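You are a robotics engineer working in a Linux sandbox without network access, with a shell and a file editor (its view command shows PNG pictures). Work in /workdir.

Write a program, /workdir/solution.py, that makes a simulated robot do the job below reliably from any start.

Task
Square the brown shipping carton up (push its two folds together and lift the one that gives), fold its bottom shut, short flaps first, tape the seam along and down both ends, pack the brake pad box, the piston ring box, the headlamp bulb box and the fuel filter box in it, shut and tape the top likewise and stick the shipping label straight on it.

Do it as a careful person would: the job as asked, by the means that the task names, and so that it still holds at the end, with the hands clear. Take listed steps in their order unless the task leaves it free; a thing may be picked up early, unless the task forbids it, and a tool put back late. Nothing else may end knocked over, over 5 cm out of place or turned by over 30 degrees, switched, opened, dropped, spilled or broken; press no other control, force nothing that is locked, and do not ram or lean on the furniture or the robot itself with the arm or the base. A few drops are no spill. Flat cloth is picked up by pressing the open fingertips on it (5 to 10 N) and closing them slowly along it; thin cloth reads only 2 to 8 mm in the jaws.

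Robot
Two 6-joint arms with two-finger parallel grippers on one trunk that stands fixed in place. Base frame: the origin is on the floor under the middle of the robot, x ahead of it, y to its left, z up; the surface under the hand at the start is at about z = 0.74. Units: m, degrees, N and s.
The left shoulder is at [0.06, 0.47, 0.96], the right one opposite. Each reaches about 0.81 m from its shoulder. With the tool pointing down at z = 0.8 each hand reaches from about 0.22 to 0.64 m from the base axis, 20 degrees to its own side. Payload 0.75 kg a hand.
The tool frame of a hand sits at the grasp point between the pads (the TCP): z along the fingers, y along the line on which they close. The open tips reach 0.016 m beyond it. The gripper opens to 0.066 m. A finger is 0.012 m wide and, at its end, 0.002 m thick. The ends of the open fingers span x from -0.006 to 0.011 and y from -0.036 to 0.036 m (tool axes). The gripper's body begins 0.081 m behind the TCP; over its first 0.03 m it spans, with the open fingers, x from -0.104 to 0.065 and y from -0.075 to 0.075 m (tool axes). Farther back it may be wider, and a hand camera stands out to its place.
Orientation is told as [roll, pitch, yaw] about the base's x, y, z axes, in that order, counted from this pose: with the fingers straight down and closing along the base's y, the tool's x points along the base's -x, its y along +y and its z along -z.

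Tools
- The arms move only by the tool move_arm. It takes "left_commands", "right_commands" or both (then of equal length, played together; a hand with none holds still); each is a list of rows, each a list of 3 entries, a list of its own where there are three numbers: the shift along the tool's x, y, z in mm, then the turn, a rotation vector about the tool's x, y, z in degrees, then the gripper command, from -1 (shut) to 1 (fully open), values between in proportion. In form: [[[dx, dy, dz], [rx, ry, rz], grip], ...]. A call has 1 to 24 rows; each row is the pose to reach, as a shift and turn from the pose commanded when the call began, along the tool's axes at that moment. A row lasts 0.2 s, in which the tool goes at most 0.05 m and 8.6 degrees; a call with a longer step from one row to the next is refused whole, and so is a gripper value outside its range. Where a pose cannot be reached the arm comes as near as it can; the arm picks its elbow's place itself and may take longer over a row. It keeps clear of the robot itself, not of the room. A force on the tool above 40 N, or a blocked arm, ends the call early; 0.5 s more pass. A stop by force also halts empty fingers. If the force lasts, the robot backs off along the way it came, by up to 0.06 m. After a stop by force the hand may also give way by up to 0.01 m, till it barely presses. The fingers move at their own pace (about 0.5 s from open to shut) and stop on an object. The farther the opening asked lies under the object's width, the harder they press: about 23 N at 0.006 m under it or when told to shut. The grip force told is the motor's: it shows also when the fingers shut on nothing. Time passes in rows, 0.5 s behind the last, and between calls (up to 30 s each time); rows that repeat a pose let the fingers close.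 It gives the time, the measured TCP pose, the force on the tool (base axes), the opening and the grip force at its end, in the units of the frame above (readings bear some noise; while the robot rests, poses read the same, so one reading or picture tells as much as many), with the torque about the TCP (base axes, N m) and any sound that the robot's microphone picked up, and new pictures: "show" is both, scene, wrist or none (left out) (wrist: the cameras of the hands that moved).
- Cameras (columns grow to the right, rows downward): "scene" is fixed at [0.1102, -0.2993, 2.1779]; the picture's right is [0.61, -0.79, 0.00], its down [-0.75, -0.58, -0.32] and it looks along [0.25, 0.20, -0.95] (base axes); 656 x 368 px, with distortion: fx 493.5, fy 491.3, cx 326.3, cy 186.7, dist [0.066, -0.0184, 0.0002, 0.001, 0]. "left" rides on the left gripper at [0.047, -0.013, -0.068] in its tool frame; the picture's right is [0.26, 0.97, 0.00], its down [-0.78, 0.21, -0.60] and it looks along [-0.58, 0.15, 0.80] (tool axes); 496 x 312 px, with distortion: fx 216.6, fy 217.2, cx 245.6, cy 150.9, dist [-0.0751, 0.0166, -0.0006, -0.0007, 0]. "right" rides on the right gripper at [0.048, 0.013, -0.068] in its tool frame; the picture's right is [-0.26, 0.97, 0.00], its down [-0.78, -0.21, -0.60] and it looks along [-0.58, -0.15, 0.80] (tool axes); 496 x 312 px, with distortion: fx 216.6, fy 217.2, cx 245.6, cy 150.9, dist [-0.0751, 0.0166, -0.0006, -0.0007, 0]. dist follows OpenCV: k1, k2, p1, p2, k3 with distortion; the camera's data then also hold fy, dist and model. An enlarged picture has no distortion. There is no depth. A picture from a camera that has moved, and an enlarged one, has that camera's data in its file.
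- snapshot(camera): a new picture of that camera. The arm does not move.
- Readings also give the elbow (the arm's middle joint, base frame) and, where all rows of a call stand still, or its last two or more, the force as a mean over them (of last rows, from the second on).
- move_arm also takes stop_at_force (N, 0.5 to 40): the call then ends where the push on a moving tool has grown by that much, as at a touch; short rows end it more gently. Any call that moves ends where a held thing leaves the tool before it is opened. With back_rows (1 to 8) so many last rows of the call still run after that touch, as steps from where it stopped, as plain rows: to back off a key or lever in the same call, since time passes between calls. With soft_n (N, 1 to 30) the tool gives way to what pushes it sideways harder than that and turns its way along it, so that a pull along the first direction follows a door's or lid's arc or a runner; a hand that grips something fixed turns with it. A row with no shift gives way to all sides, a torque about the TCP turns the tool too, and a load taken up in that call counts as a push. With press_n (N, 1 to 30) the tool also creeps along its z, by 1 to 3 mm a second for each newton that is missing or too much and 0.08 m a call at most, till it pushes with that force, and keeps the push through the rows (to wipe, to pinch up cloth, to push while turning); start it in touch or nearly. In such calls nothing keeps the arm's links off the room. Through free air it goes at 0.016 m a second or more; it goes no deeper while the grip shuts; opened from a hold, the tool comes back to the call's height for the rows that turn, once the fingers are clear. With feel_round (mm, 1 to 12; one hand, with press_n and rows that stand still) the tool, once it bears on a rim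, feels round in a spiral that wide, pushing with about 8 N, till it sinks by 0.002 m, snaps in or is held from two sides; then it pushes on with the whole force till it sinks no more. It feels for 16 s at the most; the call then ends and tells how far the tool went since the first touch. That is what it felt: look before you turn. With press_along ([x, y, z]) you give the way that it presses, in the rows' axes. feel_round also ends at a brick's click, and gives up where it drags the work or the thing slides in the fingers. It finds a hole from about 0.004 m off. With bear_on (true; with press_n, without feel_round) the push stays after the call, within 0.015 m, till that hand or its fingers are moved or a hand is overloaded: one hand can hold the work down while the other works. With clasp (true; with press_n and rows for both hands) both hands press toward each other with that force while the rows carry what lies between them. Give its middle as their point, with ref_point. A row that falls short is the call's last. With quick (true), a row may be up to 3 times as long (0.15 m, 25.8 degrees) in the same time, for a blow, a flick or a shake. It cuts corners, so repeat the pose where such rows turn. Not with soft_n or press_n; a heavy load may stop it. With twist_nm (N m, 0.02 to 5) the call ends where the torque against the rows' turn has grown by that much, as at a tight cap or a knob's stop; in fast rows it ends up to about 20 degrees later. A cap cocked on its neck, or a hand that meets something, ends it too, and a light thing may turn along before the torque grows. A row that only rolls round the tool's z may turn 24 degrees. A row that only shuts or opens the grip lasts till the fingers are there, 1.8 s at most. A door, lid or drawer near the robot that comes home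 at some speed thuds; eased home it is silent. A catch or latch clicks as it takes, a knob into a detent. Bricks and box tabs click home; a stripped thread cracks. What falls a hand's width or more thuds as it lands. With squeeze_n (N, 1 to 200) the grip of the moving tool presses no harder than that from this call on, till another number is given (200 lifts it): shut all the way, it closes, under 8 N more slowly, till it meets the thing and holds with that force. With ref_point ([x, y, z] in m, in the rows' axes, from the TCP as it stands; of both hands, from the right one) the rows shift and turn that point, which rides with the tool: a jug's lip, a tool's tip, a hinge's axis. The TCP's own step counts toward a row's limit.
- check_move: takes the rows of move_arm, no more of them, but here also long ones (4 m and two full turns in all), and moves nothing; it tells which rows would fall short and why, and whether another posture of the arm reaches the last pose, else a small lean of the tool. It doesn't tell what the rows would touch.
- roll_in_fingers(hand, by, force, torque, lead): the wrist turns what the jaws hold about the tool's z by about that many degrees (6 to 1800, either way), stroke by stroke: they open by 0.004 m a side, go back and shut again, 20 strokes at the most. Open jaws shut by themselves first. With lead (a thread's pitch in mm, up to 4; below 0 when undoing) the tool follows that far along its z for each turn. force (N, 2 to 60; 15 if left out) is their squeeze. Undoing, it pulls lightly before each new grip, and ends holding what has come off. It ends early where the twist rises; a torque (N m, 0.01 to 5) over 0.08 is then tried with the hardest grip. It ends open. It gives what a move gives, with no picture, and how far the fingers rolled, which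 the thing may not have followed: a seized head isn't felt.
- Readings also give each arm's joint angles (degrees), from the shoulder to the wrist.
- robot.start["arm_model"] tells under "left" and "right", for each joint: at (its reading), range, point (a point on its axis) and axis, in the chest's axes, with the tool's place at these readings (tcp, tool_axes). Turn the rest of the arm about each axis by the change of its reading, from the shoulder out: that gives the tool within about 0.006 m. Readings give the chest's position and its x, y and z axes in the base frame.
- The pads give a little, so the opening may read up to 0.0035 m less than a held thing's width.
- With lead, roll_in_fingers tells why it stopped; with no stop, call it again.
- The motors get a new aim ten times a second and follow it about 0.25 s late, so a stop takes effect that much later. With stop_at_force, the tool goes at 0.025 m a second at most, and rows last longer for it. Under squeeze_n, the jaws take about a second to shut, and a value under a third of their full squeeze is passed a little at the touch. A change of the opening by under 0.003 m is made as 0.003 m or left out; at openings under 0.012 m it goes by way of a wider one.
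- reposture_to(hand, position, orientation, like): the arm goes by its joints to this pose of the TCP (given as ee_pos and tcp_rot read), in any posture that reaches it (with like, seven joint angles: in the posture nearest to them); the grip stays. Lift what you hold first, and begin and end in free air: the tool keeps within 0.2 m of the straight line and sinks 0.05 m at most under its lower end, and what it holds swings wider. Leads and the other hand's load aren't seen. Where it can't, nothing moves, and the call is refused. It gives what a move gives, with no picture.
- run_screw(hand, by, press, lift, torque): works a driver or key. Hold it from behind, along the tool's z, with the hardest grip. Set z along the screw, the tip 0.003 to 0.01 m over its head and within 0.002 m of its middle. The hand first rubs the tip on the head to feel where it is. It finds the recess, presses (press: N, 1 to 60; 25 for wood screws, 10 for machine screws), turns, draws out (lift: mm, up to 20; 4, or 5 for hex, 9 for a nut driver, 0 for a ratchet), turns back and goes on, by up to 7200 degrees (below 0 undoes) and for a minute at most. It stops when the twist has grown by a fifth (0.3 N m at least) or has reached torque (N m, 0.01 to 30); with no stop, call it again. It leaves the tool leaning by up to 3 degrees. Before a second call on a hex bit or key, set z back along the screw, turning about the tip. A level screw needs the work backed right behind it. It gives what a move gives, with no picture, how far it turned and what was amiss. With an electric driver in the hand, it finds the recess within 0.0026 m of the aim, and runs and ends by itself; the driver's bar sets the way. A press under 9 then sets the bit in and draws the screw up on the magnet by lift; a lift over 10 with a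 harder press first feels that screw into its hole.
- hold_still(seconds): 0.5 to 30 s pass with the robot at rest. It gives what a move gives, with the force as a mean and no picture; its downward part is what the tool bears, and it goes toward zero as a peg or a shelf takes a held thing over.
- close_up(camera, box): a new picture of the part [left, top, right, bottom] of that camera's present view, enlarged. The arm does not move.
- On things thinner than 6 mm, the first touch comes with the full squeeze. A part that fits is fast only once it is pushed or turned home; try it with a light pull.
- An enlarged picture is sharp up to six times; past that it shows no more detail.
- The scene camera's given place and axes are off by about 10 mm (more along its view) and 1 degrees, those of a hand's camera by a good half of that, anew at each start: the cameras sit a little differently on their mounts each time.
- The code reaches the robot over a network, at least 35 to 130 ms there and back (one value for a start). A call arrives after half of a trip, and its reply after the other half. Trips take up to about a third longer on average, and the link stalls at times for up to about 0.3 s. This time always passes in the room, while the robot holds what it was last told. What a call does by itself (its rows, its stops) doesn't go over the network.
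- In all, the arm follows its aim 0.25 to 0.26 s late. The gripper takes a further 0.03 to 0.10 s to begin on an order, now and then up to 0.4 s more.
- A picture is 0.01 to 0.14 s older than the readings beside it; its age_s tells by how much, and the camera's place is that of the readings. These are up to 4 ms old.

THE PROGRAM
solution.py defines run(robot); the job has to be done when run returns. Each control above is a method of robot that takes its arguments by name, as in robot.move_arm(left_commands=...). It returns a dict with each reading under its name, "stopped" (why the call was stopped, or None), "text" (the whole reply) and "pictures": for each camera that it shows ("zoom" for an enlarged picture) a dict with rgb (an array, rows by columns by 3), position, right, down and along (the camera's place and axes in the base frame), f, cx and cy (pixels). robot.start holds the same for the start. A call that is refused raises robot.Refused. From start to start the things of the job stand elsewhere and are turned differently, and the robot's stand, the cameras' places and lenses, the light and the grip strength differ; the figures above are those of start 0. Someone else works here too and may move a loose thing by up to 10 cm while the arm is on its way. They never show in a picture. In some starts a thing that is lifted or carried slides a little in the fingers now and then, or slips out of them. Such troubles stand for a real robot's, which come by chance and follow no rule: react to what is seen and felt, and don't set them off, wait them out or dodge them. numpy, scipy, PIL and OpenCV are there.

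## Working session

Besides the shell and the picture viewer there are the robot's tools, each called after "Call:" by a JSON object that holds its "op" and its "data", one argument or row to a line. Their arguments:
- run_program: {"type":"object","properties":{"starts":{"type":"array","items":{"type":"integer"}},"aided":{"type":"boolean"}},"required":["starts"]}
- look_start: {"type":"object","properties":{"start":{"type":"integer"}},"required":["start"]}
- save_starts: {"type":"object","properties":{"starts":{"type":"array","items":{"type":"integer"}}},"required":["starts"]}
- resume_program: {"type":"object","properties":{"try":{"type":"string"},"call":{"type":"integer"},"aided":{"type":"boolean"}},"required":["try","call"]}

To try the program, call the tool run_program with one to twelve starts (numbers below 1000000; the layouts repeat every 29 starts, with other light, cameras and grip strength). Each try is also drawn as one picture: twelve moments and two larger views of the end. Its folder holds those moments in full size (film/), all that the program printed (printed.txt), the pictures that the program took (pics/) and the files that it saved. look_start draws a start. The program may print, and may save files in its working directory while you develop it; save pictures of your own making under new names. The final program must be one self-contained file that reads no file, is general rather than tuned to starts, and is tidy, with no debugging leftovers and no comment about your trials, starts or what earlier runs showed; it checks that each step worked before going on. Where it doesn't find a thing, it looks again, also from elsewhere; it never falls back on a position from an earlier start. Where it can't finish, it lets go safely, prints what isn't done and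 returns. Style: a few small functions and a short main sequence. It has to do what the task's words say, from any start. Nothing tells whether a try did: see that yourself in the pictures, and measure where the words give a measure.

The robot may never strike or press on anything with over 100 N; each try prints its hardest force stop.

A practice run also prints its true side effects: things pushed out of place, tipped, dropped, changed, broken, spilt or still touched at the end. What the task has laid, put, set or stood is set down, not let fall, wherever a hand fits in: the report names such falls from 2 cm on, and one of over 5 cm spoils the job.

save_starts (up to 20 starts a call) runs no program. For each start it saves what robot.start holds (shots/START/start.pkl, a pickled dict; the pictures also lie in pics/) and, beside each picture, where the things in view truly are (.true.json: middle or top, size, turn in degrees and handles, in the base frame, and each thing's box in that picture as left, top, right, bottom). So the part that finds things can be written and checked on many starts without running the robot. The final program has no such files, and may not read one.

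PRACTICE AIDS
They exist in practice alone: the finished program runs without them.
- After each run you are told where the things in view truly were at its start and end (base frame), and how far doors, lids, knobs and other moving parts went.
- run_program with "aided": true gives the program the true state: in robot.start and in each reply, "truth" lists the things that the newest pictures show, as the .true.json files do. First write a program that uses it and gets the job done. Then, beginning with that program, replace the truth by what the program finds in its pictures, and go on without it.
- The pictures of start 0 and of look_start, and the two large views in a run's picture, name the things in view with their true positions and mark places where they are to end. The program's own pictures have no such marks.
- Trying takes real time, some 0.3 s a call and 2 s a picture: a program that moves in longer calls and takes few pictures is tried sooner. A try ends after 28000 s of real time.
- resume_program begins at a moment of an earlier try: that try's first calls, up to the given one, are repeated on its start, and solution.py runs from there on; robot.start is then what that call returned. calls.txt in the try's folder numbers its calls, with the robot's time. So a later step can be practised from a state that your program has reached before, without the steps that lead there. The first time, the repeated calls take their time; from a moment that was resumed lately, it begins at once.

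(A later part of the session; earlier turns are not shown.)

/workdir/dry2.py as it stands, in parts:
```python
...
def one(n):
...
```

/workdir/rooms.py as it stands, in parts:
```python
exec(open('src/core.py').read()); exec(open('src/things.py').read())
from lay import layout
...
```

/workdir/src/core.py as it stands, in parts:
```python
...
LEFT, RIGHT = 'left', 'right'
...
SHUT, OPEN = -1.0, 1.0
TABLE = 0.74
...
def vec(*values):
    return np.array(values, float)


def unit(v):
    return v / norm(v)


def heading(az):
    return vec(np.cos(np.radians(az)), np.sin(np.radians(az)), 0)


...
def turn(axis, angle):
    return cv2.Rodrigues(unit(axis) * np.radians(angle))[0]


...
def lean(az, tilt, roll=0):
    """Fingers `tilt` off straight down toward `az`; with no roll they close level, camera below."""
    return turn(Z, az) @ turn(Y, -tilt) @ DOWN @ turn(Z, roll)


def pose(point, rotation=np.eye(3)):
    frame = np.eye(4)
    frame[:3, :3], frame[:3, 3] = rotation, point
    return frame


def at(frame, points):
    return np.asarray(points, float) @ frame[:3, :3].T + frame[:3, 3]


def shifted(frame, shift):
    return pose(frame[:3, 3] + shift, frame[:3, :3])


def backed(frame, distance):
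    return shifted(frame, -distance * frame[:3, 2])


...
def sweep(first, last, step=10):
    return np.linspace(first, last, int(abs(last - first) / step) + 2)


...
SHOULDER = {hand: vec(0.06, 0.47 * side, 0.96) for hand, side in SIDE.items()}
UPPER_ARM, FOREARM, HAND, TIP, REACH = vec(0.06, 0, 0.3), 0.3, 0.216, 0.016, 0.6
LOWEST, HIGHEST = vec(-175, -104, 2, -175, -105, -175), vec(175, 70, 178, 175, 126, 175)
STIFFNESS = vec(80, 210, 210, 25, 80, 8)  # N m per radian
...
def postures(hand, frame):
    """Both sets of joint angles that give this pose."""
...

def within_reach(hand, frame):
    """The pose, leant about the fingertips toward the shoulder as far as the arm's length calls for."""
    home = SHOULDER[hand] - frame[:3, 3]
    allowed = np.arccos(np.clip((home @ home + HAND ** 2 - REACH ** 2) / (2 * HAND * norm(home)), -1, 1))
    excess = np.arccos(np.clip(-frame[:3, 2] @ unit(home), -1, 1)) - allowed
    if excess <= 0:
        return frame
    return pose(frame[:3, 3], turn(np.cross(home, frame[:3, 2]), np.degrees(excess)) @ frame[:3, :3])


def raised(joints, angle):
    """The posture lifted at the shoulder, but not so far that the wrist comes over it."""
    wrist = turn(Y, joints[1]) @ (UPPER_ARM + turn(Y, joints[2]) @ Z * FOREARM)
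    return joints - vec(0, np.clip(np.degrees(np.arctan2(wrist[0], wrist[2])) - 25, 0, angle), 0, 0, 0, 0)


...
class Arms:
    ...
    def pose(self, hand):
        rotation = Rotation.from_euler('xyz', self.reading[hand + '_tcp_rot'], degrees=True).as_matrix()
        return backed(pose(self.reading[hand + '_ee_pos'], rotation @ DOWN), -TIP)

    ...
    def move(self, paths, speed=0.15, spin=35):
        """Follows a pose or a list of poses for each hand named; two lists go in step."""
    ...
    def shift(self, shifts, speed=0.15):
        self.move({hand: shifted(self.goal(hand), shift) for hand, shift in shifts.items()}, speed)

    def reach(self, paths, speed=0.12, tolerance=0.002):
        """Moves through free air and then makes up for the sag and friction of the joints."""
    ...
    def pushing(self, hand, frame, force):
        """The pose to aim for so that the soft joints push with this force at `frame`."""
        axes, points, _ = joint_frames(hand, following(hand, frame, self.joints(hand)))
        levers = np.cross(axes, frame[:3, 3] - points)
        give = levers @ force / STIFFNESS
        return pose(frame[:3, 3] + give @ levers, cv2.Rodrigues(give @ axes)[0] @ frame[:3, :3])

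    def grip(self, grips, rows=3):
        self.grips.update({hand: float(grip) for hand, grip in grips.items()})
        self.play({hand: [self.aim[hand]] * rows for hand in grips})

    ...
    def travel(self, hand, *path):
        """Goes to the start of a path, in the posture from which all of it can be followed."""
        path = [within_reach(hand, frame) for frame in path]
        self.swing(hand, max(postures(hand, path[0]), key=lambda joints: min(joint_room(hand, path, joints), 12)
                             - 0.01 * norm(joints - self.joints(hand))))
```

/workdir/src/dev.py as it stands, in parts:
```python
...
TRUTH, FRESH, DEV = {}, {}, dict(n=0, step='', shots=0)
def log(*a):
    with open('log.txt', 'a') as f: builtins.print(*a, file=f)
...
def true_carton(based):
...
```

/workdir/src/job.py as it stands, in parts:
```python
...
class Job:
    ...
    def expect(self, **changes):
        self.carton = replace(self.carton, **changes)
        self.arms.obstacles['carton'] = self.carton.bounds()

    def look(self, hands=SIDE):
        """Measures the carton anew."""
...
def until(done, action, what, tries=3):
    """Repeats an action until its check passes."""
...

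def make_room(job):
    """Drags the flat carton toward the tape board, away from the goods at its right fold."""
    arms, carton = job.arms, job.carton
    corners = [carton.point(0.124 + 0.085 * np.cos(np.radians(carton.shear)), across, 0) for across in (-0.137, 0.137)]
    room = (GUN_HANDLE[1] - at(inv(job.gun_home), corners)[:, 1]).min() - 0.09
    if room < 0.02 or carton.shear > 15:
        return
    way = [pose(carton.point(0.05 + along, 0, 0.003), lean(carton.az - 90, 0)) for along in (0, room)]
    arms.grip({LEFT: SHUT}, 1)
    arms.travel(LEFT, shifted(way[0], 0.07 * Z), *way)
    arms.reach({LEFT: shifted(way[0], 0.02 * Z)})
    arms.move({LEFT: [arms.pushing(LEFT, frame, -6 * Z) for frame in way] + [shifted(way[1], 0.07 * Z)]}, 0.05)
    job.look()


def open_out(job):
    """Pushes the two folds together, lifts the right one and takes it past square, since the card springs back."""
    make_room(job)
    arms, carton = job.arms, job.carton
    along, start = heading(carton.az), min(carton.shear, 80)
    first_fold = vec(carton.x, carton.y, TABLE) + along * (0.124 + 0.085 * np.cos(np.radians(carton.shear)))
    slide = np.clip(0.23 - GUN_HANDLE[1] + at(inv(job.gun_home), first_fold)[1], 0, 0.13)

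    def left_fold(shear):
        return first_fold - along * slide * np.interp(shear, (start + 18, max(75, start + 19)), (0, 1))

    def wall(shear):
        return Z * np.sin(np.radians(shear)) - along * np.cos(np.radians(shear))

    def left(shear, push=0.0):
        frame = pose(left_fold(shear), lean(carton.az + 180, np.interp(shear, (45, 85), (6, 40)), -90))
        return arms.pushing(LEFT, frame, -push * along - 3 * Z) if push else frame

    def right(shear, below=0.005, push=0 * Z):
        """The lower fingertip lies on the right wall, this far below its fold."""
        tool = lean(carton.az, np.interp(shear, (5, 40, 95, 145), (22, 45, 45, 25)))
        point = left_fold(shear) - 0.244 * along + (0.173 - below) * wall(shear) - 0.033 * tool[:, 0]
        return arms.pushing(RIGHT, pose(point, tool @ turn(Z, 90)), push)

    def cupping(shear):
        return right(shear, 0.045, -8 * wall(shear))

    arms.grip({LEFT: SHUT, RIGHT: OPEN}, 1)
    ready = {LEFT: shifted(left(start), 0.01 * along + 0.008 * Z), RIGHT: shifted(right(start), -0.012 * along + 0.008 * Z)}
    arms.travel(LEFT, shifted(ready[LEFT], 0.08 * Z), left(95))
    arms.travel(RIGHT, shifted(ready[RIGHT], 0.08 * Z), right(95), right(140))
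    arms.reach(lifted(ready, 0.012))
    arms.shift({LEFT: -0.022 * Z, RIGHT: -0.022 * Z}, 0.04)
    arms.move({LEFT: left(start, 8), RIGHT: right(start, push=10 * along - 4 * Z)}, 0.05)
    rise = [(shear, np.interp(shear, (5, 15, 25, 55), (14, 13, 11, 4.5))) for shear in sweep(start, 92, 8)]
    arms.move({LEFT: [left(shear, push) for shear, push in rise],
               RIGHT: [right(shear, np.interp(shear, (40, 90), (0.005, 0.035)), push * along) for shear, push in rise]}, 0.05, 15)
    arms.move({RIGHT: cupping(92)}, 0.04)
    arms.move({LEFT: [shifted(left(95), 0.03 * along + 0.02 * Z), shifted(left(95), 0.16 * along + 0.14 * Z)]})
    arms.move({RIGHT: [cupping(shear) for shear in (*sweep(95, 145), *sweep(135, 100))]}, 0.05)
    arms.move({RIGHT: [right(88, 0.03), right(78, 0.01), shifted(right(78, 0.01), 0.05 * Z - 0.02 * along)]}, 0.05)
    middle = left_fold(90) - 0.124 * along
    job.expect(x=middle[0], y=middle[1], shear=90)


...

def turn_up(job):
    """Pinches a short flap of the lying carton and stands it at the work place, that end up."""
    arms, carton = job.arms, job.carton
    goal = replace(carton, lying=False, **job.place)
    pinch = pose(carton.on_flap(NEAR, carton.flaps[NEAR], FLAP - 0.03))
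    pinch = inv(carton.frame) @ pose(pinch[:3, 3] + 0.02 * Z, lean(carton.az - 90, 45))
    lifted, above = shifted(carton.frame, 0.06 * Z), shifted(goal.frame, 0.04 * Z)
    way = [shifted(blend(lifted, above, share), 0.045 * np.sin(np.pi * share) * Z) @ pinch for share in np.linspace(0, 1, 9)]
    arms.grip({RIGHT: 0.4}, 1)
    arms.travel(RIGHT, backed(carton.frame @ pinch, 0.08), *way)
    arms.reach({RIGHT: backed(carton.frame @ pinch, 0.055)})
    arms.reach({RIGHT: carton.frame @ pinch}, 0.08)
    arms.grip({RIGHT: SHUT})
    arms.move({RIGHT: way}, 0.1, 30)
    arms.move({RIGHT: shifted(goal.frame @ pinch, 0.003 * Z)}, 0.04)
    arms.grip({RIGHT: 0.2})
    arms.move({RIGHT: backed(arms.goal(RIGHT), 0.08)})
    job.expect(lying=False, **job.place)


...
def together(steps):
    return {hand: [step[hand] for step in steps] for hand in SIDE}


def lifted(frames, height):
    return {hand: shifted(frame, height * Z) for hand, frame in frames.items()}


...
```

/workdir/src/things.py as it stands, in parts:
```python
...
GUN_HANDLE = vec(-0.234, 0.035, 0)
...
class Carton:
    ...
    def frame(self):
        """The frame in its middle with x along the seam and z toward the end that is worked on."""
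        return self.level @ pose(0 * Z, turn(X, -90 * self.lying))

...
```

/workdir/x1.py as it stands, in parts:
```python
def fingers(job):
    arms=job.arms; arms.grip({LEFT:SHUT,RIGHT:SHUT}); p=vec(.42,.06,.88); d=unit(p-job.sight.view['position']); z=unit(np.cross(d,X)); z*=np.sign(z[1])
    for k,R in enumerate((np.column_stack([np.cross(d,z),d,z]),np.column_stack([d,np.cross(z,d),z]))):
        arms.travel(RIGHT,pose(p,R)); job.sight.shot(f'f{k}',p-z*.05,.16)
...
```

Call:
{"op": "run_program", "data": {
  "starts": [7],
  "aided": true
}}

```text
start 7: the program ran to its end; ended at 153 s after 161 calls; force stops 0; side effects: tape board was pushed out of place; picture: runs/057_start7/film.png
truly, at the start (base frame, m): brake pad box middle [0.404, -0.366, 0.764], turned -7.0 degrees; brown shipping carton inside top [0.393, -0.004, 0.828], turned -99.0 degrees; piston ring box middle [0.399, -0.466, 0.76], turned 0.0 degrees; headlamp bulb box middle [0.554, -0.373, 0.769], turned -2.0 degrees; fuel filter box middle [0.549, -0.473, 0.768], turned -5.0 degrees; shipping label middle [0.533, 0.414, 0.824], turned -89.0 degrees; brown shipping carton back bottom flap middle [0.317, -0.163, 0.752], turned to 0.0 degrees (shut 90.0, open 0.0); brown shipping carton back wall middle [0.409, -0.179, 0.752], turned to 178.0 degrees (shut 90.0, open 0.0); brown shipping carton left bottom flap middle [0.354, 0.038, 0.749], turned to 0.0 degrees (shut 90.0, open 0.0); brown shipping carton front bottom flap middle [0.344, 0.004, 0.742], turned to 0.0 degrees (shut 90.0, open 0.0); brown shipping carton back top flap middle [0.502, -0.194, 0.752], turned to 0.0 degrees (shut 90.0, open 0.0); brown shipping carton left wall middle [0.442, 0.024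, 0.749], turned to 2.0 degrees (shut 90.0, open 0.0); spares board middle [0.487, -0.42, 0.75], turned -93.0 degrees; brown shipping carton left top flap middle [0.531, 0.009, 0.749], turned to 0.0 degrees (shut 90.0, open 0.0); brown shipping carton front top flap middle [0.529, -0.026, 0.742], turned to 0.0 degrees (shut 90.0, open 0.0); red tape gun middle [0.473, 0.266, 0.778], turned 1.0 degrees
truly, at the end (base frame, m): brake pad box middle [0.404, -0.366, 0.764], turned -7.0 degrees; brown shipping carton inside top [0.381, 0.104, 0.828], turned -92.0 degrees; piston ring box middle [0.399, -0.466, 0.76], turned 0.0 degrees; headlamp bulb box middle [0.554, -0.373, 0.769], turned -2.0 degrees; fuel filter box middle [0.549, -0.473, 0.768], turned -5.0 degrees; shipping label middle [0.559, 0.488, 0.824], turned -93.0 degrees; red tape gun middle [0.492, 0.343, 0.778], turned -2.0 degrees; brown shipping carton left wall middle [0.427, 0.137, 0.75], turned to 3.0 degrees (shut 90.0, open 0.0); brown shipping carton left bottom flap middle [0.337, 0.141, 0.75], turned to 0.1 degrees (shut 90.0, open 0.0); brown shipping carton left top flap middle [0.517, 0.134, 0.75], turned to -0.2 degrees (shut 90.0, open 0.0); brown shipping carton front bottom flap middle [0.332, 0.106, 0.742], turned to 0.1 degrees (shut 90.0, open 0.0); tape board middle [0.496, 0.409, 0.75], turned -93.0 degrees; brown shipping carton front top flap middle [0.519, 0.098, 0.742], turned to 0.2 degrees (shut 90.0, open 0.0); spares board middle [0.487, -0.42, 0.75], turned -93.0 degrees; brown shipping carton right wall middle [0.417, -0.103, 0.746], turned to 3.0 degrees (shut 90.0, open 0.0); brown shipping carton right top flap middle [0.507, -0.106, 0.746], turned to 0.1 degrees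 (shut 90.0, open 0.0)
truly, parts that move: brown shipping carton back bottom flap turns from 90 (shut) to 0 (open) degrees: 0 at the start, 0 to 0.4 on the way, 0.4 at the end; brown shipping carton back wall turns from 90 (shut) to 0 (open) degrees: 178 at the start, 149.3 to 178 on the way, 177 at the end; brown shipping carton left bottom flap turns from 90 (shut) to 0 (open) degrees: 0 at the start, -0.5 to 1.5 on the way, 0.1 at the end; brown shipping carton front bottom flap turns from 90 (shut) to 0 (open) degrees: 0 at the start, -1.2 to 0.7 on the way, 0.1 at the end; brown shipping carton back top flap turns from 90 (shut) to 0 (open) degrees: 0 at the start, 0 to 0.4 on the way, 0.3 at the end; brown shipping carton left wall turns from 90 (shut) to 0 (open) degrees: 2 at the start, 2 to 30.7 on the way, 3 at the end; brown shipping carton left top flap turns from 90 (shut) to 0 (open) degrees: 0 at the start, -0.9 to 0.1 on the way, -0.2 at the end; brown shipping carton front top flap turns from 90 (shut) to 0 (open) degrees: 0 at the start, 0 to 1.2 on the way, 0.2 at the end
```

```bash
cd /workdir; cat > lg.sh <<'E'
#!/bin/bash
# lg.sh [run] : logs of a run, shortened
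r=${1:-$(ls runs | tail -1 | cut -c1-3)}
for d in runs/${r}_*; do echo "# $d"; sed -e 's/ tilt 0.0//; s/ fl \[0 0 0 0\]//; s/; the commanded pose is now the measured one//; s/  */ /g; s/\[ /[/g' $d/log.txt | cut -c1-${W:-170} | grep -v '^ *[~^]*$' | head -${N:-70}; done
E
chmod +x lg.sh; ./lg.sh
```

```text
# runs/057_start7
== 0 survey call 1 t=0.0
== 1 square_up call 5 t=5.5
6 look (0.423,-0.095,0.747) az 81 sh 2 lying
 8 L [394 99 545] F[0 0 -2] g0 R [-304 26 443] F[0 -1 -2] g66 (0.423,-0.095,0.747) az 81 sh 2 lying
 17 reached L [52 1 22] F[6 6 -1] g0 R [-304 26 445] F[1 1 0] g66 (0.423,-0.095,0.747) az 81 sh 2 lying
 19 L [51 0 12] F[11 11 3] g0 R [-304 27 445] F[0 0 0] g66 (0.423,-0.095,0.747) az 81 sh 2 lying
 21 L [56 5 51] F[-11 -11 -3] g0 R [-304 27 446] F[1 -1 -1] g66 (0.423,-0.094,0.747) az 81 sh 2 lying
 23 L [56 4 71] F[-12 -12 -2] g0 R [-304 27 446] F[0 0 0] g66 (0.423,-0.094,0.747) az 81 sh 2 lying
26 look (0.423,-0.094,0.747) az 81 sh 2 lying
 28 L [181 -25 457] F[-5 -7 4] g0 R [-304 27 446] F[1 -1 0] g66 (0.423,-0.094,0.747) az 81 sh 2 lying
 37 reached L [218 2 8] F[-1 -4 -1] g0 R [-183 1 31] F[1 -1 2] g66 (0.423,-0.094,0.747) az 81 sh 2 lying
 39 L [218 2 -5] F[8 13 13] g0 R [-180 1 13] F[1 1 12] g64 (0.423,-0.094,0.747) az 81 sh 2 lying
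 41 L [205 0 -4] F[16 12 14] g0 R [-173 8 8] F[-8 6 4] g66 (0.423,-0.088,0.747) az 80 sh 2 lying
 43 L [204 0 -4] F[23 10 10] g0 R [-173 7 34] F[-10 -4 -4] g66 (0.427,-0.090,0.758) az 81 sh 2 lying
 45 L [198 -1 -4] F[10 6 6] g0 R [-136 7 92] F[0 -5 -4] g66 (0.416,-0.116,0.801) az 82 sh 2 lying tilt 0.1
 47 L [188 -1 -3] F[1 -1 10] g0 R [-111 3 136] F[-1 0 -4] g66 (0.408,-0.142,0.825) az 81 sh 2 lying
 49 L [183 -3 -2] F[11 4 9] g0 R [-94 1 149] F[-9 1 0] g66 (0.413,-0.150,0.837) az 81 sh 2 lying tilt 0.1
 51 L [181 -11 -32] F[14 -2 5] g0 R [-91 -3 119] F[-25 6 8] g66 (0.428,-0.133,0.837) az 80 sh 22 lying tilt 0.2
 53 L [182 -11 -43] F[14 0 7] g0 R [-94 -3 88] F[-14 -3 6] g66 (0.429,-0.134,0.828) az 81 sh 30 lying
 55 L [253 0 78] F[-1 -7 -3] g0 R [-118 1 107] F[0 0 2] g66 (0.419,-0.085,0.82) az 81 sh 16 lying tilt 0.1
 57 L [275 -1 97] F[-1 -7 -3] g0 R [-118 1 107] F[0 2 2] g66 (0.419,-0.085,0.82) az 81 sh 16 lying tilt 0.1
 59 L [215 1 99] F[-1 -7 -3] g0 R [-126 1 83] F[-6 3 0] g66 (0.431,-0.027,0.813) az 82 sh 15 lying tilt 0.1 fl [0 1 0 0]
 61 L [174 4 118] F[-2 -5 -2] g0 R [-131 -1 98] F[-12 0 19] g66 (0.455,0.013,0.815) az 87 sh 2 lying fl [0 1 0 -1]
 63 L [198 -20 106] F[-2 -6 -3] g0 R [-143 1 85] F[4 -6 -4] g66 (0.424,-0.009,0.804) az 85 sh 10 lying tilt 0.2 fl [0 2 0 -1]
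 65 L [201 -20 106] F[-1 -5 -2] g0 R [-174 1 102] F[3 -5 -3] g66 (0.422,-0.012,0.793) az 84 sh 10 lying tilt 0.3 fl [0 2 0 -1]
 67 L [206 -19 117] F[-1 -4 -3] g0 R [-210 0 161] F[3 -4 -2] g66 (0.421,-0.016,0.748) az 84 sh 3 lying
 69 L [206 -19 118] F[-1 -3 -3] g0 R [-239 8 210] F[2 0 -4] g66 (0.421,-0.016,0.748) az 84 sh 3 lying
71 look (0.421,-0.016,0.748) az 84 sh 3 lying
 73 L [206 -19 118] F[-1 -3 -1] g0 R [-307 -36 214] F[1 1 -3] g66 (0.421,-0.016,0.748) az 84 sh 3 lying
 81 reached L [219 3 7] F[-3 -6 -5] g0 R [-184 0 33] F[0 0 2] g66 (0.421,-0.016,0.748) az 84 sh 3 lying
 83 L [218 0 -4] F[2 4 2] g0 R [-184 0 11] F[0 0 2] g66 (0.421,-0.016,0.748) az 84 sh 3 lying
 85 L [205 2 -3] F[11 6 3] g0 R [-173 5 9] F[-13 5 3] g66 (0.422,-0.017,0.747) az 84 sh 2 lying
 87 L [204 -1 -25] F[8 2 1] g0 R [-161 4 16] F[-2 -6 -4] g66 (0.424,-0.021,0.771) az 86 sh 19 lying
 89 L [192 2 -19] F[4 6 3] g0 R [-128 6 72] F[2 -6 -4] g66 (0.413,-0.048,0.803) az 85 sh 17 lying
 91 L [184 1 -14] F[3 1 3] g0 R [-117 6 114] F[1 -1 -4] g66 (0.412,-0.077,0.821) az 85 sh 15 lying
 93 L [175 -1 -11] F[7 4 6] g0 R [-94 5 128] F[-4 0 -3] g66 (0.412,-0.103,0.836) az 85 sh 15 lying tilt 0.1
 95 L [175 -2 -19] F[14 -1 8] g0 R [-91 1 125] F[-22 7 8] g66 (0.429,-0.097,0.839) az 84 sh 21 lying tilt 0.2
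 97 L [175 -3 -20] F[15 0 9] g0 R [-92 0 121] F[-26 6 8] g66 (0.433,-0.093,0.837) az 84 sh 22 lying
 99 L [176 -3 -31] F[14 1 11] g0 R [-95 0 89] F[-14 -1 6] g66 (0.434,-0.094,0.829) az 85 sh 30 lying tilt 0.1
 101 L [263 5 89] F[-2 -5 -3] g0 R [-107 6 106] F[0 1 2] g66 (0.420,-0.055,0.824) az 84 sh 17 lying
 103 L [288 5 108] F[-1 -7 -3] g0 R [-107 6 106] F[0 1 1] g66 (0.420,-0.055,0.824) az 84 sh 17 lying
 105 L [223 12 120] F[-1 -7 -4] g0 R [-119 7 93] F[-4 4 1] g66 (0.431,0.009,0.819) az 84 sh 9 lying tilt 0.1
 107 L [179 23 130] F[-1 -5 -2] g0 R [-121 4 105] F[-15 1 28] g66 (0.453,0.052,0.822) az 86 sh 2 lying tilt 0.2 fl [0 1 0 0]
 109 L [221 -11 117] F[-1 -5 -2] g0 R [-130 4 87] F[4 -6 -2] g66 (0.420,0.012,0.81) az 87 sh 10 lying fl [0 1 0 0]
 111 L [227 -11 117] F[0 -4 -3] g0 R [-151 4 101] F[3 -6 -4] g66 (0.418,0.007,0.803) az 87 sh 10 lying tilt 0.1 fl [0 1 0 0]
 113 L [236 -12 128] F[0 -3 -2] g0 R [-182 4 161] F[4 -6 -3] g66 (0.418,-0.003,0.748) az 87 sh 3 lying
 115 L [236 -12 129] F[-1 -4 -3] g0 R [-210 9 211] F[0 0 -4] g66 (0.418,-0.003,0.748) az 87 sh 3 lying
117 look (0.418,-0.003,0.748) az 87 sh 3 lying
 119 L [236 -12 129] F[-2 -2 -1] g0 R [-216 23 313] F[1 -2 -1] g66 (0.418,-0.003,0.748) az 87 sh 3 lying
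 127 reached L [219 4 6] F[-1 -2 -3] g0 R [-184 0 33] F[1 -1 2] g66 (0.418,-0.003,0.748) az 87 sh 3 lying
 129 L [218 1 -5] F[2 4 3] g0 R [-184 0 12] F[1 -1 3] g66 (0.418,-0.003,0.748) az 87 sh 3 lying
 131 L [205 4 -2] F[11 6 2] g0 R [-172 9 8] F[-12 5 2] g66 (0.418,-0.003,0.747) az 87 sh 2 lying
 133 L [199 4 -29] F[10 3 0] g0 R [-155 8 21] F[-4 -6 -1] g66 (0.420,-0.006,0.776) az 88 sh 22 lying tilt 0.1
 135 L [192 4 -19] F[5 5 2] g0 R [-129 9 79] F[3 -6 -3] g66 (0.413,-0.037,0.805) az 88 sh 17 lying
 137 L [183 3 -13] F[-1 -1 3] g0 R [-114 9 116] F[-1 -1 -6] g66 (0.414,-0.069,0.823) az 87 sh 16 lying tilt 0.2
 139 L [173 0 -17] F[7 2 7] g0 R [-92 8 122] F[-4 1 -2] g66 (0.416,-0.092,0.837) az 87 sh 21 lying tilt 0.1
 141 L [175 -1 -20] F[15 0 9] g0 R [-92 2 123] F[-24 7 8] g66 (0.433,-0.082,0.838) az 88 sh 22 lying
 143 L [177 -1 -31] F[14 3 9] g0 R [-95 2 88] F[-14 -1 6] g66 (0.434,-0.083,0.828) az 88 sh 31 lying
 145 L [263 5 90] F[-2 -6 -3] g0 R [-108 9 105] F[-1 2 1] g66 (0.418,-0.043,0.824) az 87 sh 17 lying
 147 L [286 7 108] F[-1 -7 -3] g0 R [-108 9 105] F[0 1 1] g66 (0.418,-0.043,0.823) az 87 sh 17 lying tilt 0.1
 149 L [221 15 122] F[-2 -6 -3] g0 R [-120 9 92] F[-5 5 2] g66 (0.427,0.023,0.817) az 87 sh 8 lying
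 151 L [172 35 131] F[-1 -6 -2] g0 R [-123 8 103] F[-15 3 26] g66 (0.449,0.070,0.821) az 87 sh 2 lying tilt 1.1 fl [0 0 0 1]
 153 L [217 9 118] F[-2 -5 -3] g0 R [-134 9 86] F[5 -6 -3] g66 (0.423,0.027,0.808) az 88 sh 11 lying tilt 0.1
 155 L [219 9 118] F[-2 -4 -2] g0 R [-157 10 100] F[4 -6 -4] g66 (0.422,0.025,0.8) az 87 sh 11 lying
 157 L [227 10 130] F[-1 -4 -2] g0 R [-190 7 160] F[4 -7 -2] g66 (0.422,0.017,0.748) az 88 sh 3 lying
 159 L [227 10 130] F[-1 -4 -2] g0 R [-219 12 211] F[0 1 -4] g66 (0.422,0.017,0.748) az 88 sh 3 lying
161 look (0.422,0.017,0.748) az 88 sh 3 lying
 step(job)
 File "solution.py", line 486, in square_up
 until(lambda: abs(job.look().shear - 90) < 7, lambda: open_out(job), 'square the carton up')
```

```bash
cd /workdir; python3 - <<'E'
s=open('src/core.py').read()
a=s.index("def within_reach"); b=s.index("def raised")
s=s[:a]+'''def within_reach(hand, frame):
    """The pose, leant about the fingertips toward the shoulder as far as the arm's length and swing call for."""
    axis, best, least = np.cross(SHOULDER[hand] - frame[:3, 3], frame[:3, 2]), frame, np.inf
    for angle in range(60):
        leant = pose(frame[:3, 3], turn(axis, angle) @ frame[:3, :3])
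        stretch = norm(backed(leant, HAND)[:3, 3] - SHOULDER[hand]) - REACH
        excess = 1000 * max(stretch, 0) + max(postures(hand, leant)[0][1] + 4 - HIGHEST[1], 0)
        if excess >= least:
            break
        best, least = leant, excess
    return best


'''+s[b:]
s=s.replace("0.216, 0.016, 0.6\n","0.216, 0.016, 0.595\n")
open('src/core.py','w').write(s)
s=open('src/job.py').read()
a=s.index("def make_room(job)"); b=s.index("def turn_up(job)")
s=s[:a]+'''def open_out(job):
    """Pushes the two folds together and lifts the right one.

    A flat carton is opened part way with the flanks of the shut fingers. From there on the open
    right hand cups its fold, and takes it well past square, since the card springs back.
    """
    arms, carton = job.arms, job.carton
    along, start, flat = heading(carton.az), min(carton.shear, 85), carton.shear < 22
    first_fold = vec(carton.x, carton.y, TABLE) + along * (0.124 + 0.085 * np.cos(np.radians(carton.shear)))
    first_room = GUN_HANDLE[1] - at(inv(job.gun_home), first_fold)[1]

    def room(shear):
        """The left fold's distance from the tape gun, which the left wall needs to lean over."""
        return first_room if flat else np.interp(shear, (start, 92), (first_room, max(first_room, 0.23)))

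    def left_fold(shear):
        return first_fold - along * (room(shear) - first_room)

    def wall(shear):
        return Z * np.sin(np.radians(shear)) - along * np.cos(np.radians(shear))

    def left(shear, push=0 * Z):
        tilt = np.interp(room(shear), (0.09, 0.15, 0.2), (8, 16, 38))
        return arms.pushing(LEFT, pose(left_fold(shear), lean(carton.az + 180, tilt, -90)), push)

    def right(shear, push=0 * Z):
        fold = left_fold(shear) - 0.244 * along + 0.172 * wall(shear) + 0.008 * Z
        if flat:
            return arms.pushing(RIGHT, pose(fold - 0.007 * along - 0.014 * Z, lean(carton.az, 7, 90)), push)
        point = fold + along * (0.031 + 0.025 / np.tan(np.radians(max(shear, 68)))) - 0.012 * Z
        return arms.pushing(RIGHT, pose(point, lean(carton.az, 22, 90)), push)

    def squeezed(shear, share=1.0):
        push = share * np.interp(shear, (25, 45, 60, 90), (17, 11, 8, 6)) * unit(0.24 * along - 0.17 * wall(shear))
        return {LEFT: left(shear, -push * (1, 1, 0) - 3 * Z), RIGHT: right(shear, push)}

    arms.grip({LEFT: SHUT, RIGHT: SHUT if flat else OPEN}, 1)
    ready = {LEFT: shifted(left(start), 0.014 * along), RIGHT: shifted(right(start), -along * (0.008 if flat else 0.022))}
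    arms.travel(LEFT, shifted(ready[LEFT], 0.1 * Z), left(90))
    arms.travel(RIGHT, shifted(ready[RIGHT], 0.08 * Z), right(70), right(70 if flat else 140))
    arms.reach(lifted(ready, 0.02))
    arms.move({LEFT: shifted(ready[LEFT], -0.003 * Z), RIGHT: ready[RIGHT]}, 0.04)
    arms.move(together([squeezed(start, 0.5)] + [squeezed(shear) for shear in sweep(start + 4, 72 if flat else 92, 8)]), 0.05, 15)
    if flat:
        arms.move(together([squeezed(55, 0.4), {LEFT: ready[LEFT], RIGHT: right(35)}]), 0.05)
        arms.shift({LEFT: 0.12 * Z, RIGHT: 0.05 * Z - 0.04 * along})
        job.expect(shear=40, x=carton.x + 0.02 * along[0], y=carton.y + 0.02 * along[1])
        return
    arms.move({RIGHT: right(92, -9 * Z)}, 0.04)
    arms.move({LEFT: [shifted(left(92), 0.03 * along + 0.02 * Z), shifted(left(92), 0.16 * along + 0.14 * Z)]})
    arms.move({RIGHT: [right(shear, -9 * wall(shear)) for shear in (*sweep(100, 145), *sweep(135, 100))]}, 0.05)
    arms.move({RIGHT: [right(88), shifted(right(88), 0.01 * Z - 0.03 * along), shifted(right(88), 0.07 * Z - 0.04 * along)]}, 0.05)
    middle = left_fold(92) - 0.124 * along
    job.expect(x=middle[0], y=middle[1], shear=90)


def square_up(job):
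    until(lambda: abs(job.look().shear - 90) < 7, lambda: open_out(job), 'square the carton up', tries=3)


'''+s[b:]
open('src/job.py','w').write(s)
E
./b.py -l 1 -v square_up -c 8; python3 dry2.py 0 2 7 23 25 15 27
```

```text
0 {'x': 0.39, 'y': 0.023, 'az': 41.437} end call 29 t 56
     square_up: l hits handle -0
2 {'x': 0.39, 'y': 0.023, 'az': 41.457} end call 28 t 56
     square_up: r hits fuel f 15, l hits gun -5, l hits handle -3
7 {'x': 0.386, 'y': 0.012, 'az': 40.452} end call 28 t 57
     square_up: r hits brake  7
23 {'x': 0.39, 'y': 0.028, 'az': 41.745} end call 27 t 57
25 {'x': 0.43, 'y': 0.005, 'az': 43.477} end call 28 t 54
     square_up: r hits brake  7
15 {'x': 0.39, 'y': -0.039, 'az': 37.962} end call 28 t 63
     survey: l leans 5
27 {'x': 0.435, 'y': 0.063, 'az': 47.657} end call 27 t 56
     square_up: l hits handle 16, r hits brake  1, r leans 13
```

Call:
{"op": "run_program", "data": {
  "starts": [7],
  "aided": true
}}

```text
start 7: the program ran to its end; ended at 75 s after 70 calls; force stops 0; side effects: none; picture: runs/058_start7/film.png
truly, at the start (base frame, m): brake pad box middle [0.404, -0.366, 0.764], turned -7.0 degrees; brown shipping carton inside top [0.393, -0.004, 0.828], turned -99.0 degrees; piston ring box middle [0.399, -0.466, 0.76], turned 0.0 degrees; headlamp bulb box middle [0.554, -0.373, 0.769], turned -2.0 degrees; fuel filter box middle [0.549, -0.473, 0.768], turned -5.0 degrees; shipping label middle [0.533, 0.414, 0.824], turned -89.0 degrees; brown shipping carton back bottom flap middle [0.317, -0.163, 0.752], turned to 0.0 degrees (shut 90.0, open 0.0); brown shipping carton back wall middle [0.409, -0.179, 0.752], turned to 178.0 degrees (shut 90.0, open 0.0); brown shipping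 carton left bottom flap middle [0.354, 0.038, 0.749], turned to 0.0 degrees (shut 90.0, open 0.0); brown shipping carton front bottom flap middle [0.344, 0.004, 0.742], turned to 0.0 degrees (shut 90.0, open 0.0); brown shipping carton back top flap middle [0.502, -0.194, 0.752], turned to 0.0 degrees (shut 90.0, open 0.0); brown shipping carton left wall middle [0.442, 0.024, 0.749], turned to 2.0 degrees (shut 90.0, open 0.0); spares board middle [0.487, -0.42, 0.75], turned -93.0 degrees; brown shipping carton left top flap middle [0.531, 0.009, 0.749], turned to 0.0 degrees (shut 90.0, open 0.0); brown shipping carton front top flap middle [0.529, -0.026, 0.742], turned to 0.0 degrees (shut 90.0, open 0.0); red tape gun middle [0.473, 0.266, 0.778], turned 1.0 degrees
truly, at the end (base frame, m): brake pad box middle [0.405, -0.365, 0.764], turned -7.0 degrees; brown shipping carton inside top [0.428, -0.005, 0.829], turned -94.0 degrees; piston ring box middle [0.4, -0.465, 0.76], turned 0.0 degrees; headlamp bulb box middle [0.555, -0.373, 0.769], turned -2.0 degrees; fuel filter box middle [0.55, -0.473, 0.768], turned -5.0 degrees; shipping label middle [0.533, 0.414, 0.824], turned -89.0 degrees; brown shipping carton left wall middle [0.475, 0.027, 0.749], turned to 2.0 degrees (shut 90.0, open 0.0); brown shipping carton left top flap middle [0.565, 0.021, 0.748], turned to 0.3 degrees (shut 90.0, open 0.0); brown shipping carton left bottom flap middle [0.385, 0.033, 0.748], turned to 0.3 degrees (shut 90.0, open 0.0); brown shipping carton front top flap middle [0.566, -0.014, 0.742], turned to 0.1 degrees (shut 90.0, open 0.0); red tape gun middle [0.473, 0.266, 0.778], turned 1.0 degrees; brown shipping carton front bottom flap middle [0.379, -0.002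, 0.742], turned to -0.0 degrees (shut 90.0, open 0.0); tape board middle [0.474, 0.331, 0.75], turned -89.0 degrees; brown shipping carton back wall middle [0.462, -0.178, 0.752], turned to 178.0 degrees (shut 90.0, open 0.0); brown shipping carton back top flap middle [0.555, -0.184, 0.751], turned to 0.4 degrees (shut 90.0, open 0.0); brown shipping carton back bottom flap middle [0.368, -0.172, 0.751], turned to 0.5 degrees (shut 90.0, open 0.0)
truly, parts that move: brown shipping carton back bottom flap turns from 90 (shut) to 0 (open) degrees: 0 at the start, 0 to 0.9 on the way, 0.5 at the end; brown shipping carton back wall turns from 90 (shut) to 0 (open) degrees: 178 at the start, 177.9 to 178 on the way, 178 at the end; brown shipping carton left bottom flap turns from 90 (shut) to 0 (open) degrees: 0 at the start, 0 to 0.5 on the way, 0.3 at the end; brown shipping carton front bottom flap turns from 90 (shut) to 0 (open) degrees: 0 at the start, -0.3 to 0 on the way, -0 at the end; brown shipping carton back top flap turns from 90 (shut) to 0 (open) degrees: 0 at the start, 0 to 0.8 on the way, 0.4 at the end; brown shipping carton left wall turns from 90 (shut) to 0 (open) degrees: 2 at the start, 2 to 2.1 on the way, 2 at the end; brown shipping carton left top flap turns from 90 (shut) to 0 (open) degrees: 0 at the start, 0 to 0.4 on the way, 0.3 at the end; brown shipping carton front top flap turns from 90 (shut) to 0 (open) degrees: 0 at the start, -0.2 to 0.2 on the way, 0.1 at the end
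```

```bash
cd /workdir; N=45 ./lg.sh
```

```text
# runs/058_start7
== 0 survey call 1 t=0.0
== 1 square_up call 5 t=5.6
6 look (0.423,-0.095,0.747) az 81 sh 2 lying
 8 L [395 99 545] F[1 1 -4] g0 R [-304 26 444] F[1 0 -2] g0 (0.423,-0.095,0.747) az 81 sh 2 lying
 16 reached L [222 1 13] F[0 -2 3] g0 R [-222 -1 14] F[1 -1 4] g0 (0.423,-0.095,0.747) az 81 sh 2 lying
 18 L [222 1 -5] F[4 6 14] g0 R [-221 -2 3] F[-6 7 29] g0 (0.423,-0.095,0.747) az 81 sh 2 lying
 20 L [205 5 -4] F[16 3 6] g0 R [-209 3 -4] F[-12 1 -4] g0 (0.425,-0.091,0.747) az 79 sh 2 lying tilt 0.2
 22 L [203 5 -4] F[24 8 13] g0 R [-207 3 44] F[-17 0 -4] g0 (0.427,-0.091,0.771) az 79 sh 2 lying tilt 0.4
 24 L [197 5 -4] F[11 1 13] g0 R [-200 4 106] F[-28 1 3] g0 (0.437,-0.086,0.801) az 82 sh 2 lying tilt 0.8
 NOTE 25 stopped in row 3 (right hand): the arm was blocked (hand on something outside)
 26 L [206 5 -4] F[1 1 4] g0 R [-190 4 115] F[2 -3 1] g0 (0.440,-0.095,0.75) az 83 sh 2 lying
Trying again to square the carton up: stopped in row 3 (right hand): the arm was blocked (hand on something outside)
29 look (0.440,-0.096,0.747) az 83 sh 2 lying
 31 L [190 -27 135] F[-2 -3 -3] g0 R [-268 -20 357] F[1 0 -3] g0 (0.440,-0.096,0.747) az 83 sh 2 lying
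 37 reached L [223 0 13] F[-1 -2 3] g0 R [-221 0 14] F[1 -1 2] g0 (0.440,-0.096,0.747) az 83 sh 2 lying
 39 L [223 1 -5] F[6 9 16] g0 R [-220 -1 2] F[-5 7 26] g0 (0.440,-0.096,0.747) az 83 sh 2 lying
 41 L [205 6 -4] F[23 10 14] g0 R [-209 3 -4] F[-13 2 -2] g0 (0.441,-0.091,0.747) az 82 sh 2 lying
 43 L [204 5 -4] F[26 13 16] g0 R [-206 3 44] F[-18 0 -3] g0 (0.442,-0.091,0.771) az 82 sh 2 lying tilt 1.0
 45 L [197 5 -4] F[14 2 16] g0 R [-200 4 107] F[-25 0 3] g0 (0.453,-0.086,0.802) az 85 sh 2 lying tilt 1.3
 NOTE 46 stopped in row 3 (right hand): the arm was blocked (hand on something outside)
 47 L [208 5 -4] F[-1 -1 5] g0 R [-187 3 115] F[1 -2 1] g0 (0.455,-0.096,0.748) az 85 sh 2 lying fl [0 0 1 0]
Trying again to square the carton up: stopped in row 3 (right hand): the arm was blocked (hand on something outside)
50 look (0.455,-0.096,0.747) az 85 sh 2 lying
 52 L [190 -24 135] F[-3 -4 -3] g0 R [-272 -14 370] F[1 -2 -2] g0 (0.455,-0.096,0.747) az 85 sh 2 lying
 58 reached L [223 -1 13] F[-1 -2 2] g0 R [-222 0 13] F[0 -1 3] g0 (0.455,-0.096,0.747) az 85 sh 2 lying
 60 L [223 -1 -5] F[4 5 14] g0 R [-221 -2 3] F[-5 8 24] g0 (0.455,-0.096,0.747) az 85 sh 2 lying
 62 L [205 5 -4] F[26 15 18] g0 R [-209 0 -6] F[-14 3 -1] g0 (0.456,-0.090,0.747) az 83 sh 2 lying tilt 0.2
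 64 L [203 5 -4] F[28 15 18] g0 R [-207 0 38] F[-19 -1 -3] g0 (0.458,-0.089,0.769) az 83 sh 2 lying tilt 0.4
 NOTE 65 stopped in row 8 (right hand): the arm was blocked (hand on something outside)
 66 L [208 4 -4] F[4 2 5] g0 R [-191 2 103] F[-1 0 1] g0 (0.467,-0.093,0.747) az 86 sh 2 lying tilt 0.2
Trying again to square the carton up: stopped in row 8 (right hand): the arm was blocked (hand on something outside)
70 look (0.467,-0.093,0.747) az 86 sh 2 lying
 File "solution.py", line 485, in square_up
 until(lambda: abs(job.look().shear - 90) < 7, lambda: open_out(job), 'square the carton up', tries=3)
 File "solution.py", line 409, in until
 raise Trouble(f'could not {what}')
<run_path>.Trouble: could not square the carton up
== end call 70 t 74.7
```

```bash
cd /workdir; cat > x2.py <<'E'
def trial(job, lt, lr, rt, rr, rz, F, lift_left=0.0, rock=(0, 0)):
    arms = job.arms; arms.robot.snapshot(camera='scene'); c = true_carton(False); along = heading(c.az)
    A = vec(c.x, c.y, TABLE) + along * .207; C = vec(c.x, c.y, TABLE) - along * .207
    back = X * np.clip(.45 - c.x, -.012, .012)
    def L(dz=0, push=0, dt=0): return arms.pushing(LEFT, pose(A + .004 * along + dz * Z + back * (push > 0), lean(c.az + 180, lt + dt, lr)), -push * along - (3 * Z if dz == 0 else 0))
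    def R(dz=0, push=0, dt=0): return arms.pushing(RIGHT, pose(C - .004 * along + (rz + dz) * Z + back * (push > 0), lean(c.az, rt + dt, rr)), push * along)
    ready = {LEFT: shifted(L(), .014 * along + .003 * Z), RIGHT: shifted(R(), -.014 * along)}
    arms.travel(LEFT, shifted(ready[LEFT], .04 * Z)); arms.travel(RIGHT, shifted(ready[RIGHT], .04 * Z))
    arms.reach({LEFT: shifted(ready[LEFT], .012 * Z), RIGHT: shifted(ready[RIGHT], .002 * Z)}, tolerance=.001)
    arms.move({LEFT: shifted(ready[LEFT], -.003 * Z), RIGHT: ready[RIGHT]}, .04)
    out = []
    def note():
        arms.robot.snapshot(camera='scene'); k = true_carton(False)
        out.append(f'sh {k.shear:.1f} z {DEV["z"]:.3f} zl {arms.pose(LEFT)[2, 3]:.4f} zr {arms.pose(RIGHT)[2, 3]:.4f} F {arms.reading["left_ft_force"][1]:.0f},{arms.reading["right_ft_force"][1]:.0f}')
    try:
        arms.move({LEFT: [L(0, F / 2), L(0, F)], RIGHT: [R(0, F / 2), R(0, F)]}, .06); note()
        arms.move({LEFT: L(lift_left, F), RIGHT: R(.022, F)}, .04); note()
        if any(rock): arms.move({LEFT: L(lift_left, F, rock[0]), RIGHT: R(.022, F, rock[1])}, .04, 10); note()
        arms.move({LEFT: [L(0, F / 2), ready[LEFT]], RIGHT: [R(0.004, F / 2), ready[RIGHT]]}, .06)
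    except Trouble as t: out.append(str(t)[:50])
    arms.shift({LEFT: .04 * Z, RIGHT: .04 * Z})
    log(f'L {lt},{lr} R {rt},{rr},{rz} F {F} {lift_left} {rock} x {c.x:.3f} az {c.az:.0f}|', ' | '.join(out))
def trials(job):
    job.arms.grip({LEFT: SHUT, RIGHT: SHUT}); job.arms.obstacles.pop('carton')
    for a in [(8, -90, 7, 90, 0, 19, 0, (0, 28)), (8, -90, 30, 90, .010, 19), (30, -90, 7, 90, 0, 19), (26, 0, 7, 90, 0, 19), (20, 0, 7, 90, 0, 19), (22, -90, 7, 90, 0, 19),
              (8, -90, 7, 90, 0, 19, .02, (24, 0)), (30, -90, 30, 90, .010, 19), (30, -90, 30, 90, .010, 14), (30, -90, 7, 90, 0, 14), (8, -90, 7, 90, 0, 19)]: trial(job, *a)
STEPS = (survey, trials)
E
./b.py -x x2.py
```

```text
(no output)
```

Call:
{"op": "run_program", "data": {
  "starts": [8],
  "aided": true
}}

```text
start 8: the program ran to its end; ended at 143 s after 134 calls; force stops 7, the hardest at 40 N; side effects: none; picture: runs/059_start8/film.png
truly, at the start (base frame, m): brake pad box middle [0.626, -0.402, 0.764], turned -176.0 degrees; brown shipping carton inside top [0.43, 0.08, 0.828], turned -91.0 degrees; piston ring box middle [0.613, -0.303, 0.76], turned -169.0 degrees; headlamp bulb box middle [0.477, -0.422, 0.769], turned -171.0 degrees; fuel filter box middle [0.464, -0.323, 0.768], turned -174.0 degrees; shipping label middle [0.588, 0.519, 0.824], turned -91.0 degrees; brown shipping carton left bottom flap middle [0.385, 0.116, 0.749], turned to 0.0 degrees (shut 90.0, open 0.0); brown shipping carton front bottom flap middle [0.381, 0.081, 0.742], turned to 0.0 degrees (shut 90.0, open 0.0); brown shipping carton back bottom flap middle [0.379, -0.089, 0.752], turned to 0.0 degrees (shut 90.0, open 0.0); brown shipping carton left wall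 middle [0.475, 0.115, 0.749], turned to 2.0 degrees (shut 90.0, open 0.0); brown shipping carton back wall middle [0.472, -0.09, 0.752], turned to 178.0 degrees (shut 90.0, open 0.0); brown shipping carton left top flap middle [0.565, 0.113, 0.749], turned to 0.0 degrees (shut 90.0, open 0.0); brown shipping carton front top flap middle [0.569, 0.078, 0.742], turned to 0.0 degrees (shut 90.0, open 0.0); brown shipping carton back top flap middle [0.566, -0.092, 0.752], turned to 0.0 degrees (shut 90.0, open 0.0); red tape gun middle [0.524, 0.373, 0.778], turned -1.0 degrees; spares board middle [0.535, -0.364, 0.75], turned 98.0 degrees
truly, at the end (base frame, m): brake pad box middle [0.627, -0.403, 0.764], turned -178.0 degrees; brown shipping carton inside top [0.39, 0.021, 0.828], turned -84.0 degrees; piston ring box middle [0.616, -0.303, 0.76], turned -171.0 degrees; headlamp bulb box middle [0.478, -0.418, 0.769], turned -173.0 degrees; fuel filter box middle [0.465, -0.342, 0.768], turned 172.0 degrees; shipping label middle [0.588, 0.519, 0.824], turned -91.0 degrees; brown shipping carton left wall middle [0.431, 0.06, 0.749], turned to 2.0 degrees (shut 90.0, open 0.0); spares board middle [0.537, -0.362, 0.75], turned 96.0 degrees; brown shipping carton left top flap middle [0.52, 0.069, 0.749], turned to 0.1 degrees (shut 90.0, open 0.0); brown shipping carton back wall middle [0.451, -0.144, 0.752], turned to 178.0 degrees (shut 90.0, open 0.0); brown shipping carton left bottom flap middle [0.341, 0.051, 0.748], turned to 0.2 degrees (shut 90.0, open 0.0); brown shipping carton back top flap middle [0.544, -0.135, 0.752], turned to 0.1 degrees (shut 90.0, open 0.0); brown shipping carton front top flap middle [0.528, 0.034, 0.742], turned to 0.2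 degrees (shut 90.0, open 0.0); brown shipping carton front bottom flap middle [0.341, 0.016, 0.742], turned to 0.1 degrees (shut 90.0, open 0.0); brown shipping carton back bottom flap middle [0.358, -0.153, 0.751], turned to 0.1 degrees (shut 90.0, open 0.0); red tape gun middle [0.524, 0.373, 0.778], turned -1.0 degrees
truly, parts that move: brown shipping carton left bottom flap turns from 90 (shut) to 0 (open) degrees: 0 at the start, 0 to 0.2 on the way, 0.2 at the end; brown shipping carton front bottom flap turns from 90 (shut) to 0 (open) degrees: 0 at the start, 0 to 0.2 on the way, 0.1 at the end; brown shipping carton back bottom flap turns from 90 (shut) to 0 (open) degrees: 0 at the start, 0 to 0.1 on the way, 0.1 at the end; brown shipping carton left wall turns from 90 (shut) to 0 (open) degrees: 2 at the start, 2 to 12.5 on the way, 2 at the end; brown shipping carton back wall turns from 90 (shut) to 0 (open) degrees: 178 at the start, 167.5 to 178 on the way, 178 at the end; brown shipping carton left top flap turns from 90 (shut) to 0 (open) degrees: 0 at the start, 0 to 0.1 on the way, 0.1 at the end; brown shipping carton front top flap turns from 90 (shut) to 0 (open) degrees: 0 at the start, 0 to 0.3 on the way, 0.2 at the end; brown shipping carton back top flap turns from 90 (shut) to 0 (open) degrees: 0 at the start, 0 to 0.1 on the way, 0.1 at the end
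```

```bash
cd /workdir; W=260 ./lg.sh
```

```text
# runs/059_start8
== 0 survey call 1 t=0.0
== 1 trials call 5 t=4.2
L 8,-90 R 7,90,0 F 19 0 (0, 28) x 0.474 az 89| sh 2.0 z 0.747 zl 0.7396 zr 0.7394 F 26,-19 | sh 7.1 z 0.754 zl 0.7394 zr 0.7539 F 23,-14 | sh 12.5 z 0.762 zl 0.7397 zr 0.7704 F 22,-14
L 8,-90 R 30,90,0.01 F 19 0.0 (0, 0) x 0.476 az 88| sh 2.0 z 0.747 zl 0.7430 zr 0.7542 F 2,1 | sh 2.0 z 0.747 zl 0.7432 zr 0.7724 F 1,3
L 30,-90 R 7,90,0 F 19 0.0 (0, 0) x 0.465 az 96| sh 2.0 z 0.747 zl 0.7414 zr 0.7478 F 15,-15 | sh 2.0 z 0.747 zl 0.7413 zr 0.7474 F 14,-12
 NOTE 59 stopped in row 4 (left hand): the force on the tool passed its limit at 40 N (the readings are from after the stop)
L 26,0 R 7,90,0 F 19 0.0 (0, 0) x 0.449 az 97| stopped in row 4 (left hand): the force on the too
 NOTE 69 stopped in row 4 (left hand): the force on the tool passed its limit at 40 N (the readings are from after the stop)
L 20,0 R 7,90,0 F 19 0.0 (0, 0) x 0.449 az 97| stopped in row 4 (left hand): the force on the too
 NOTE 83 stopped in row 1 (right hand): the arm was blocked (hand on something outside)
L 22,-90 R 7,90,0 F 19 0.0 (0, 0) x 0.449 az 97| sh 2.0 z 0.747 zl 0.7396 zr 0.7475 F 23,-26 | sh 2.0 z 0.747 zl 0.7400 zr 0.7476 F 23,-19 | stopped in row 1 (right hand): the arm was blocked
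 NOTE 93 stopped in row 6 (right hand): the force on the tool passed its limit at 40 N (the readings are from after the stop)
L 8,-90 R 7,90,0 F 19 0.02 (24, 0) x 0.447 az 96| stopped in row 6 (right hand): the force on the to
 NOTE 103 stopped in row 3 (left hand): the force on the tool passed its limit at 40 N (the readings are from after the stop)
L 30,-90 R 30,90,0.01 F 19 0.0 (0, 0) x 0.441 az 95| stopped in row 3 (left hand): the force on the too
 NOTE 113 stopped in row 3 (left hand): the force on the tool passed its limit at 40 N (the readings are from after the stop)
L 30,-90 R 30,90,0.01 F 14 0.0 (0, 0) x 0.441 az 95| stopped in row 3 (left hand): the force on the too
 NOTE 123 stopped in row 3 (left hand): the force on the tool passed its limit at 40 N (the readings are from after the stop)
L 30,-90 R 7,90,0 F 14 0.0 (0, 0) x 0.441 az 95| stopped in row 3 (left hand): the force on the too
 NOTE 133 stopped in row 6 (right hand): the force on the tool passed its limit at 40 N (the readings are from after the stop)
L 8,-90 R 7,90,0 F 19 0.0 (0, 0) x 0.441 az 95| stopped in row 6 (right hand): the force on the to
== end call 134 t 142.5
```

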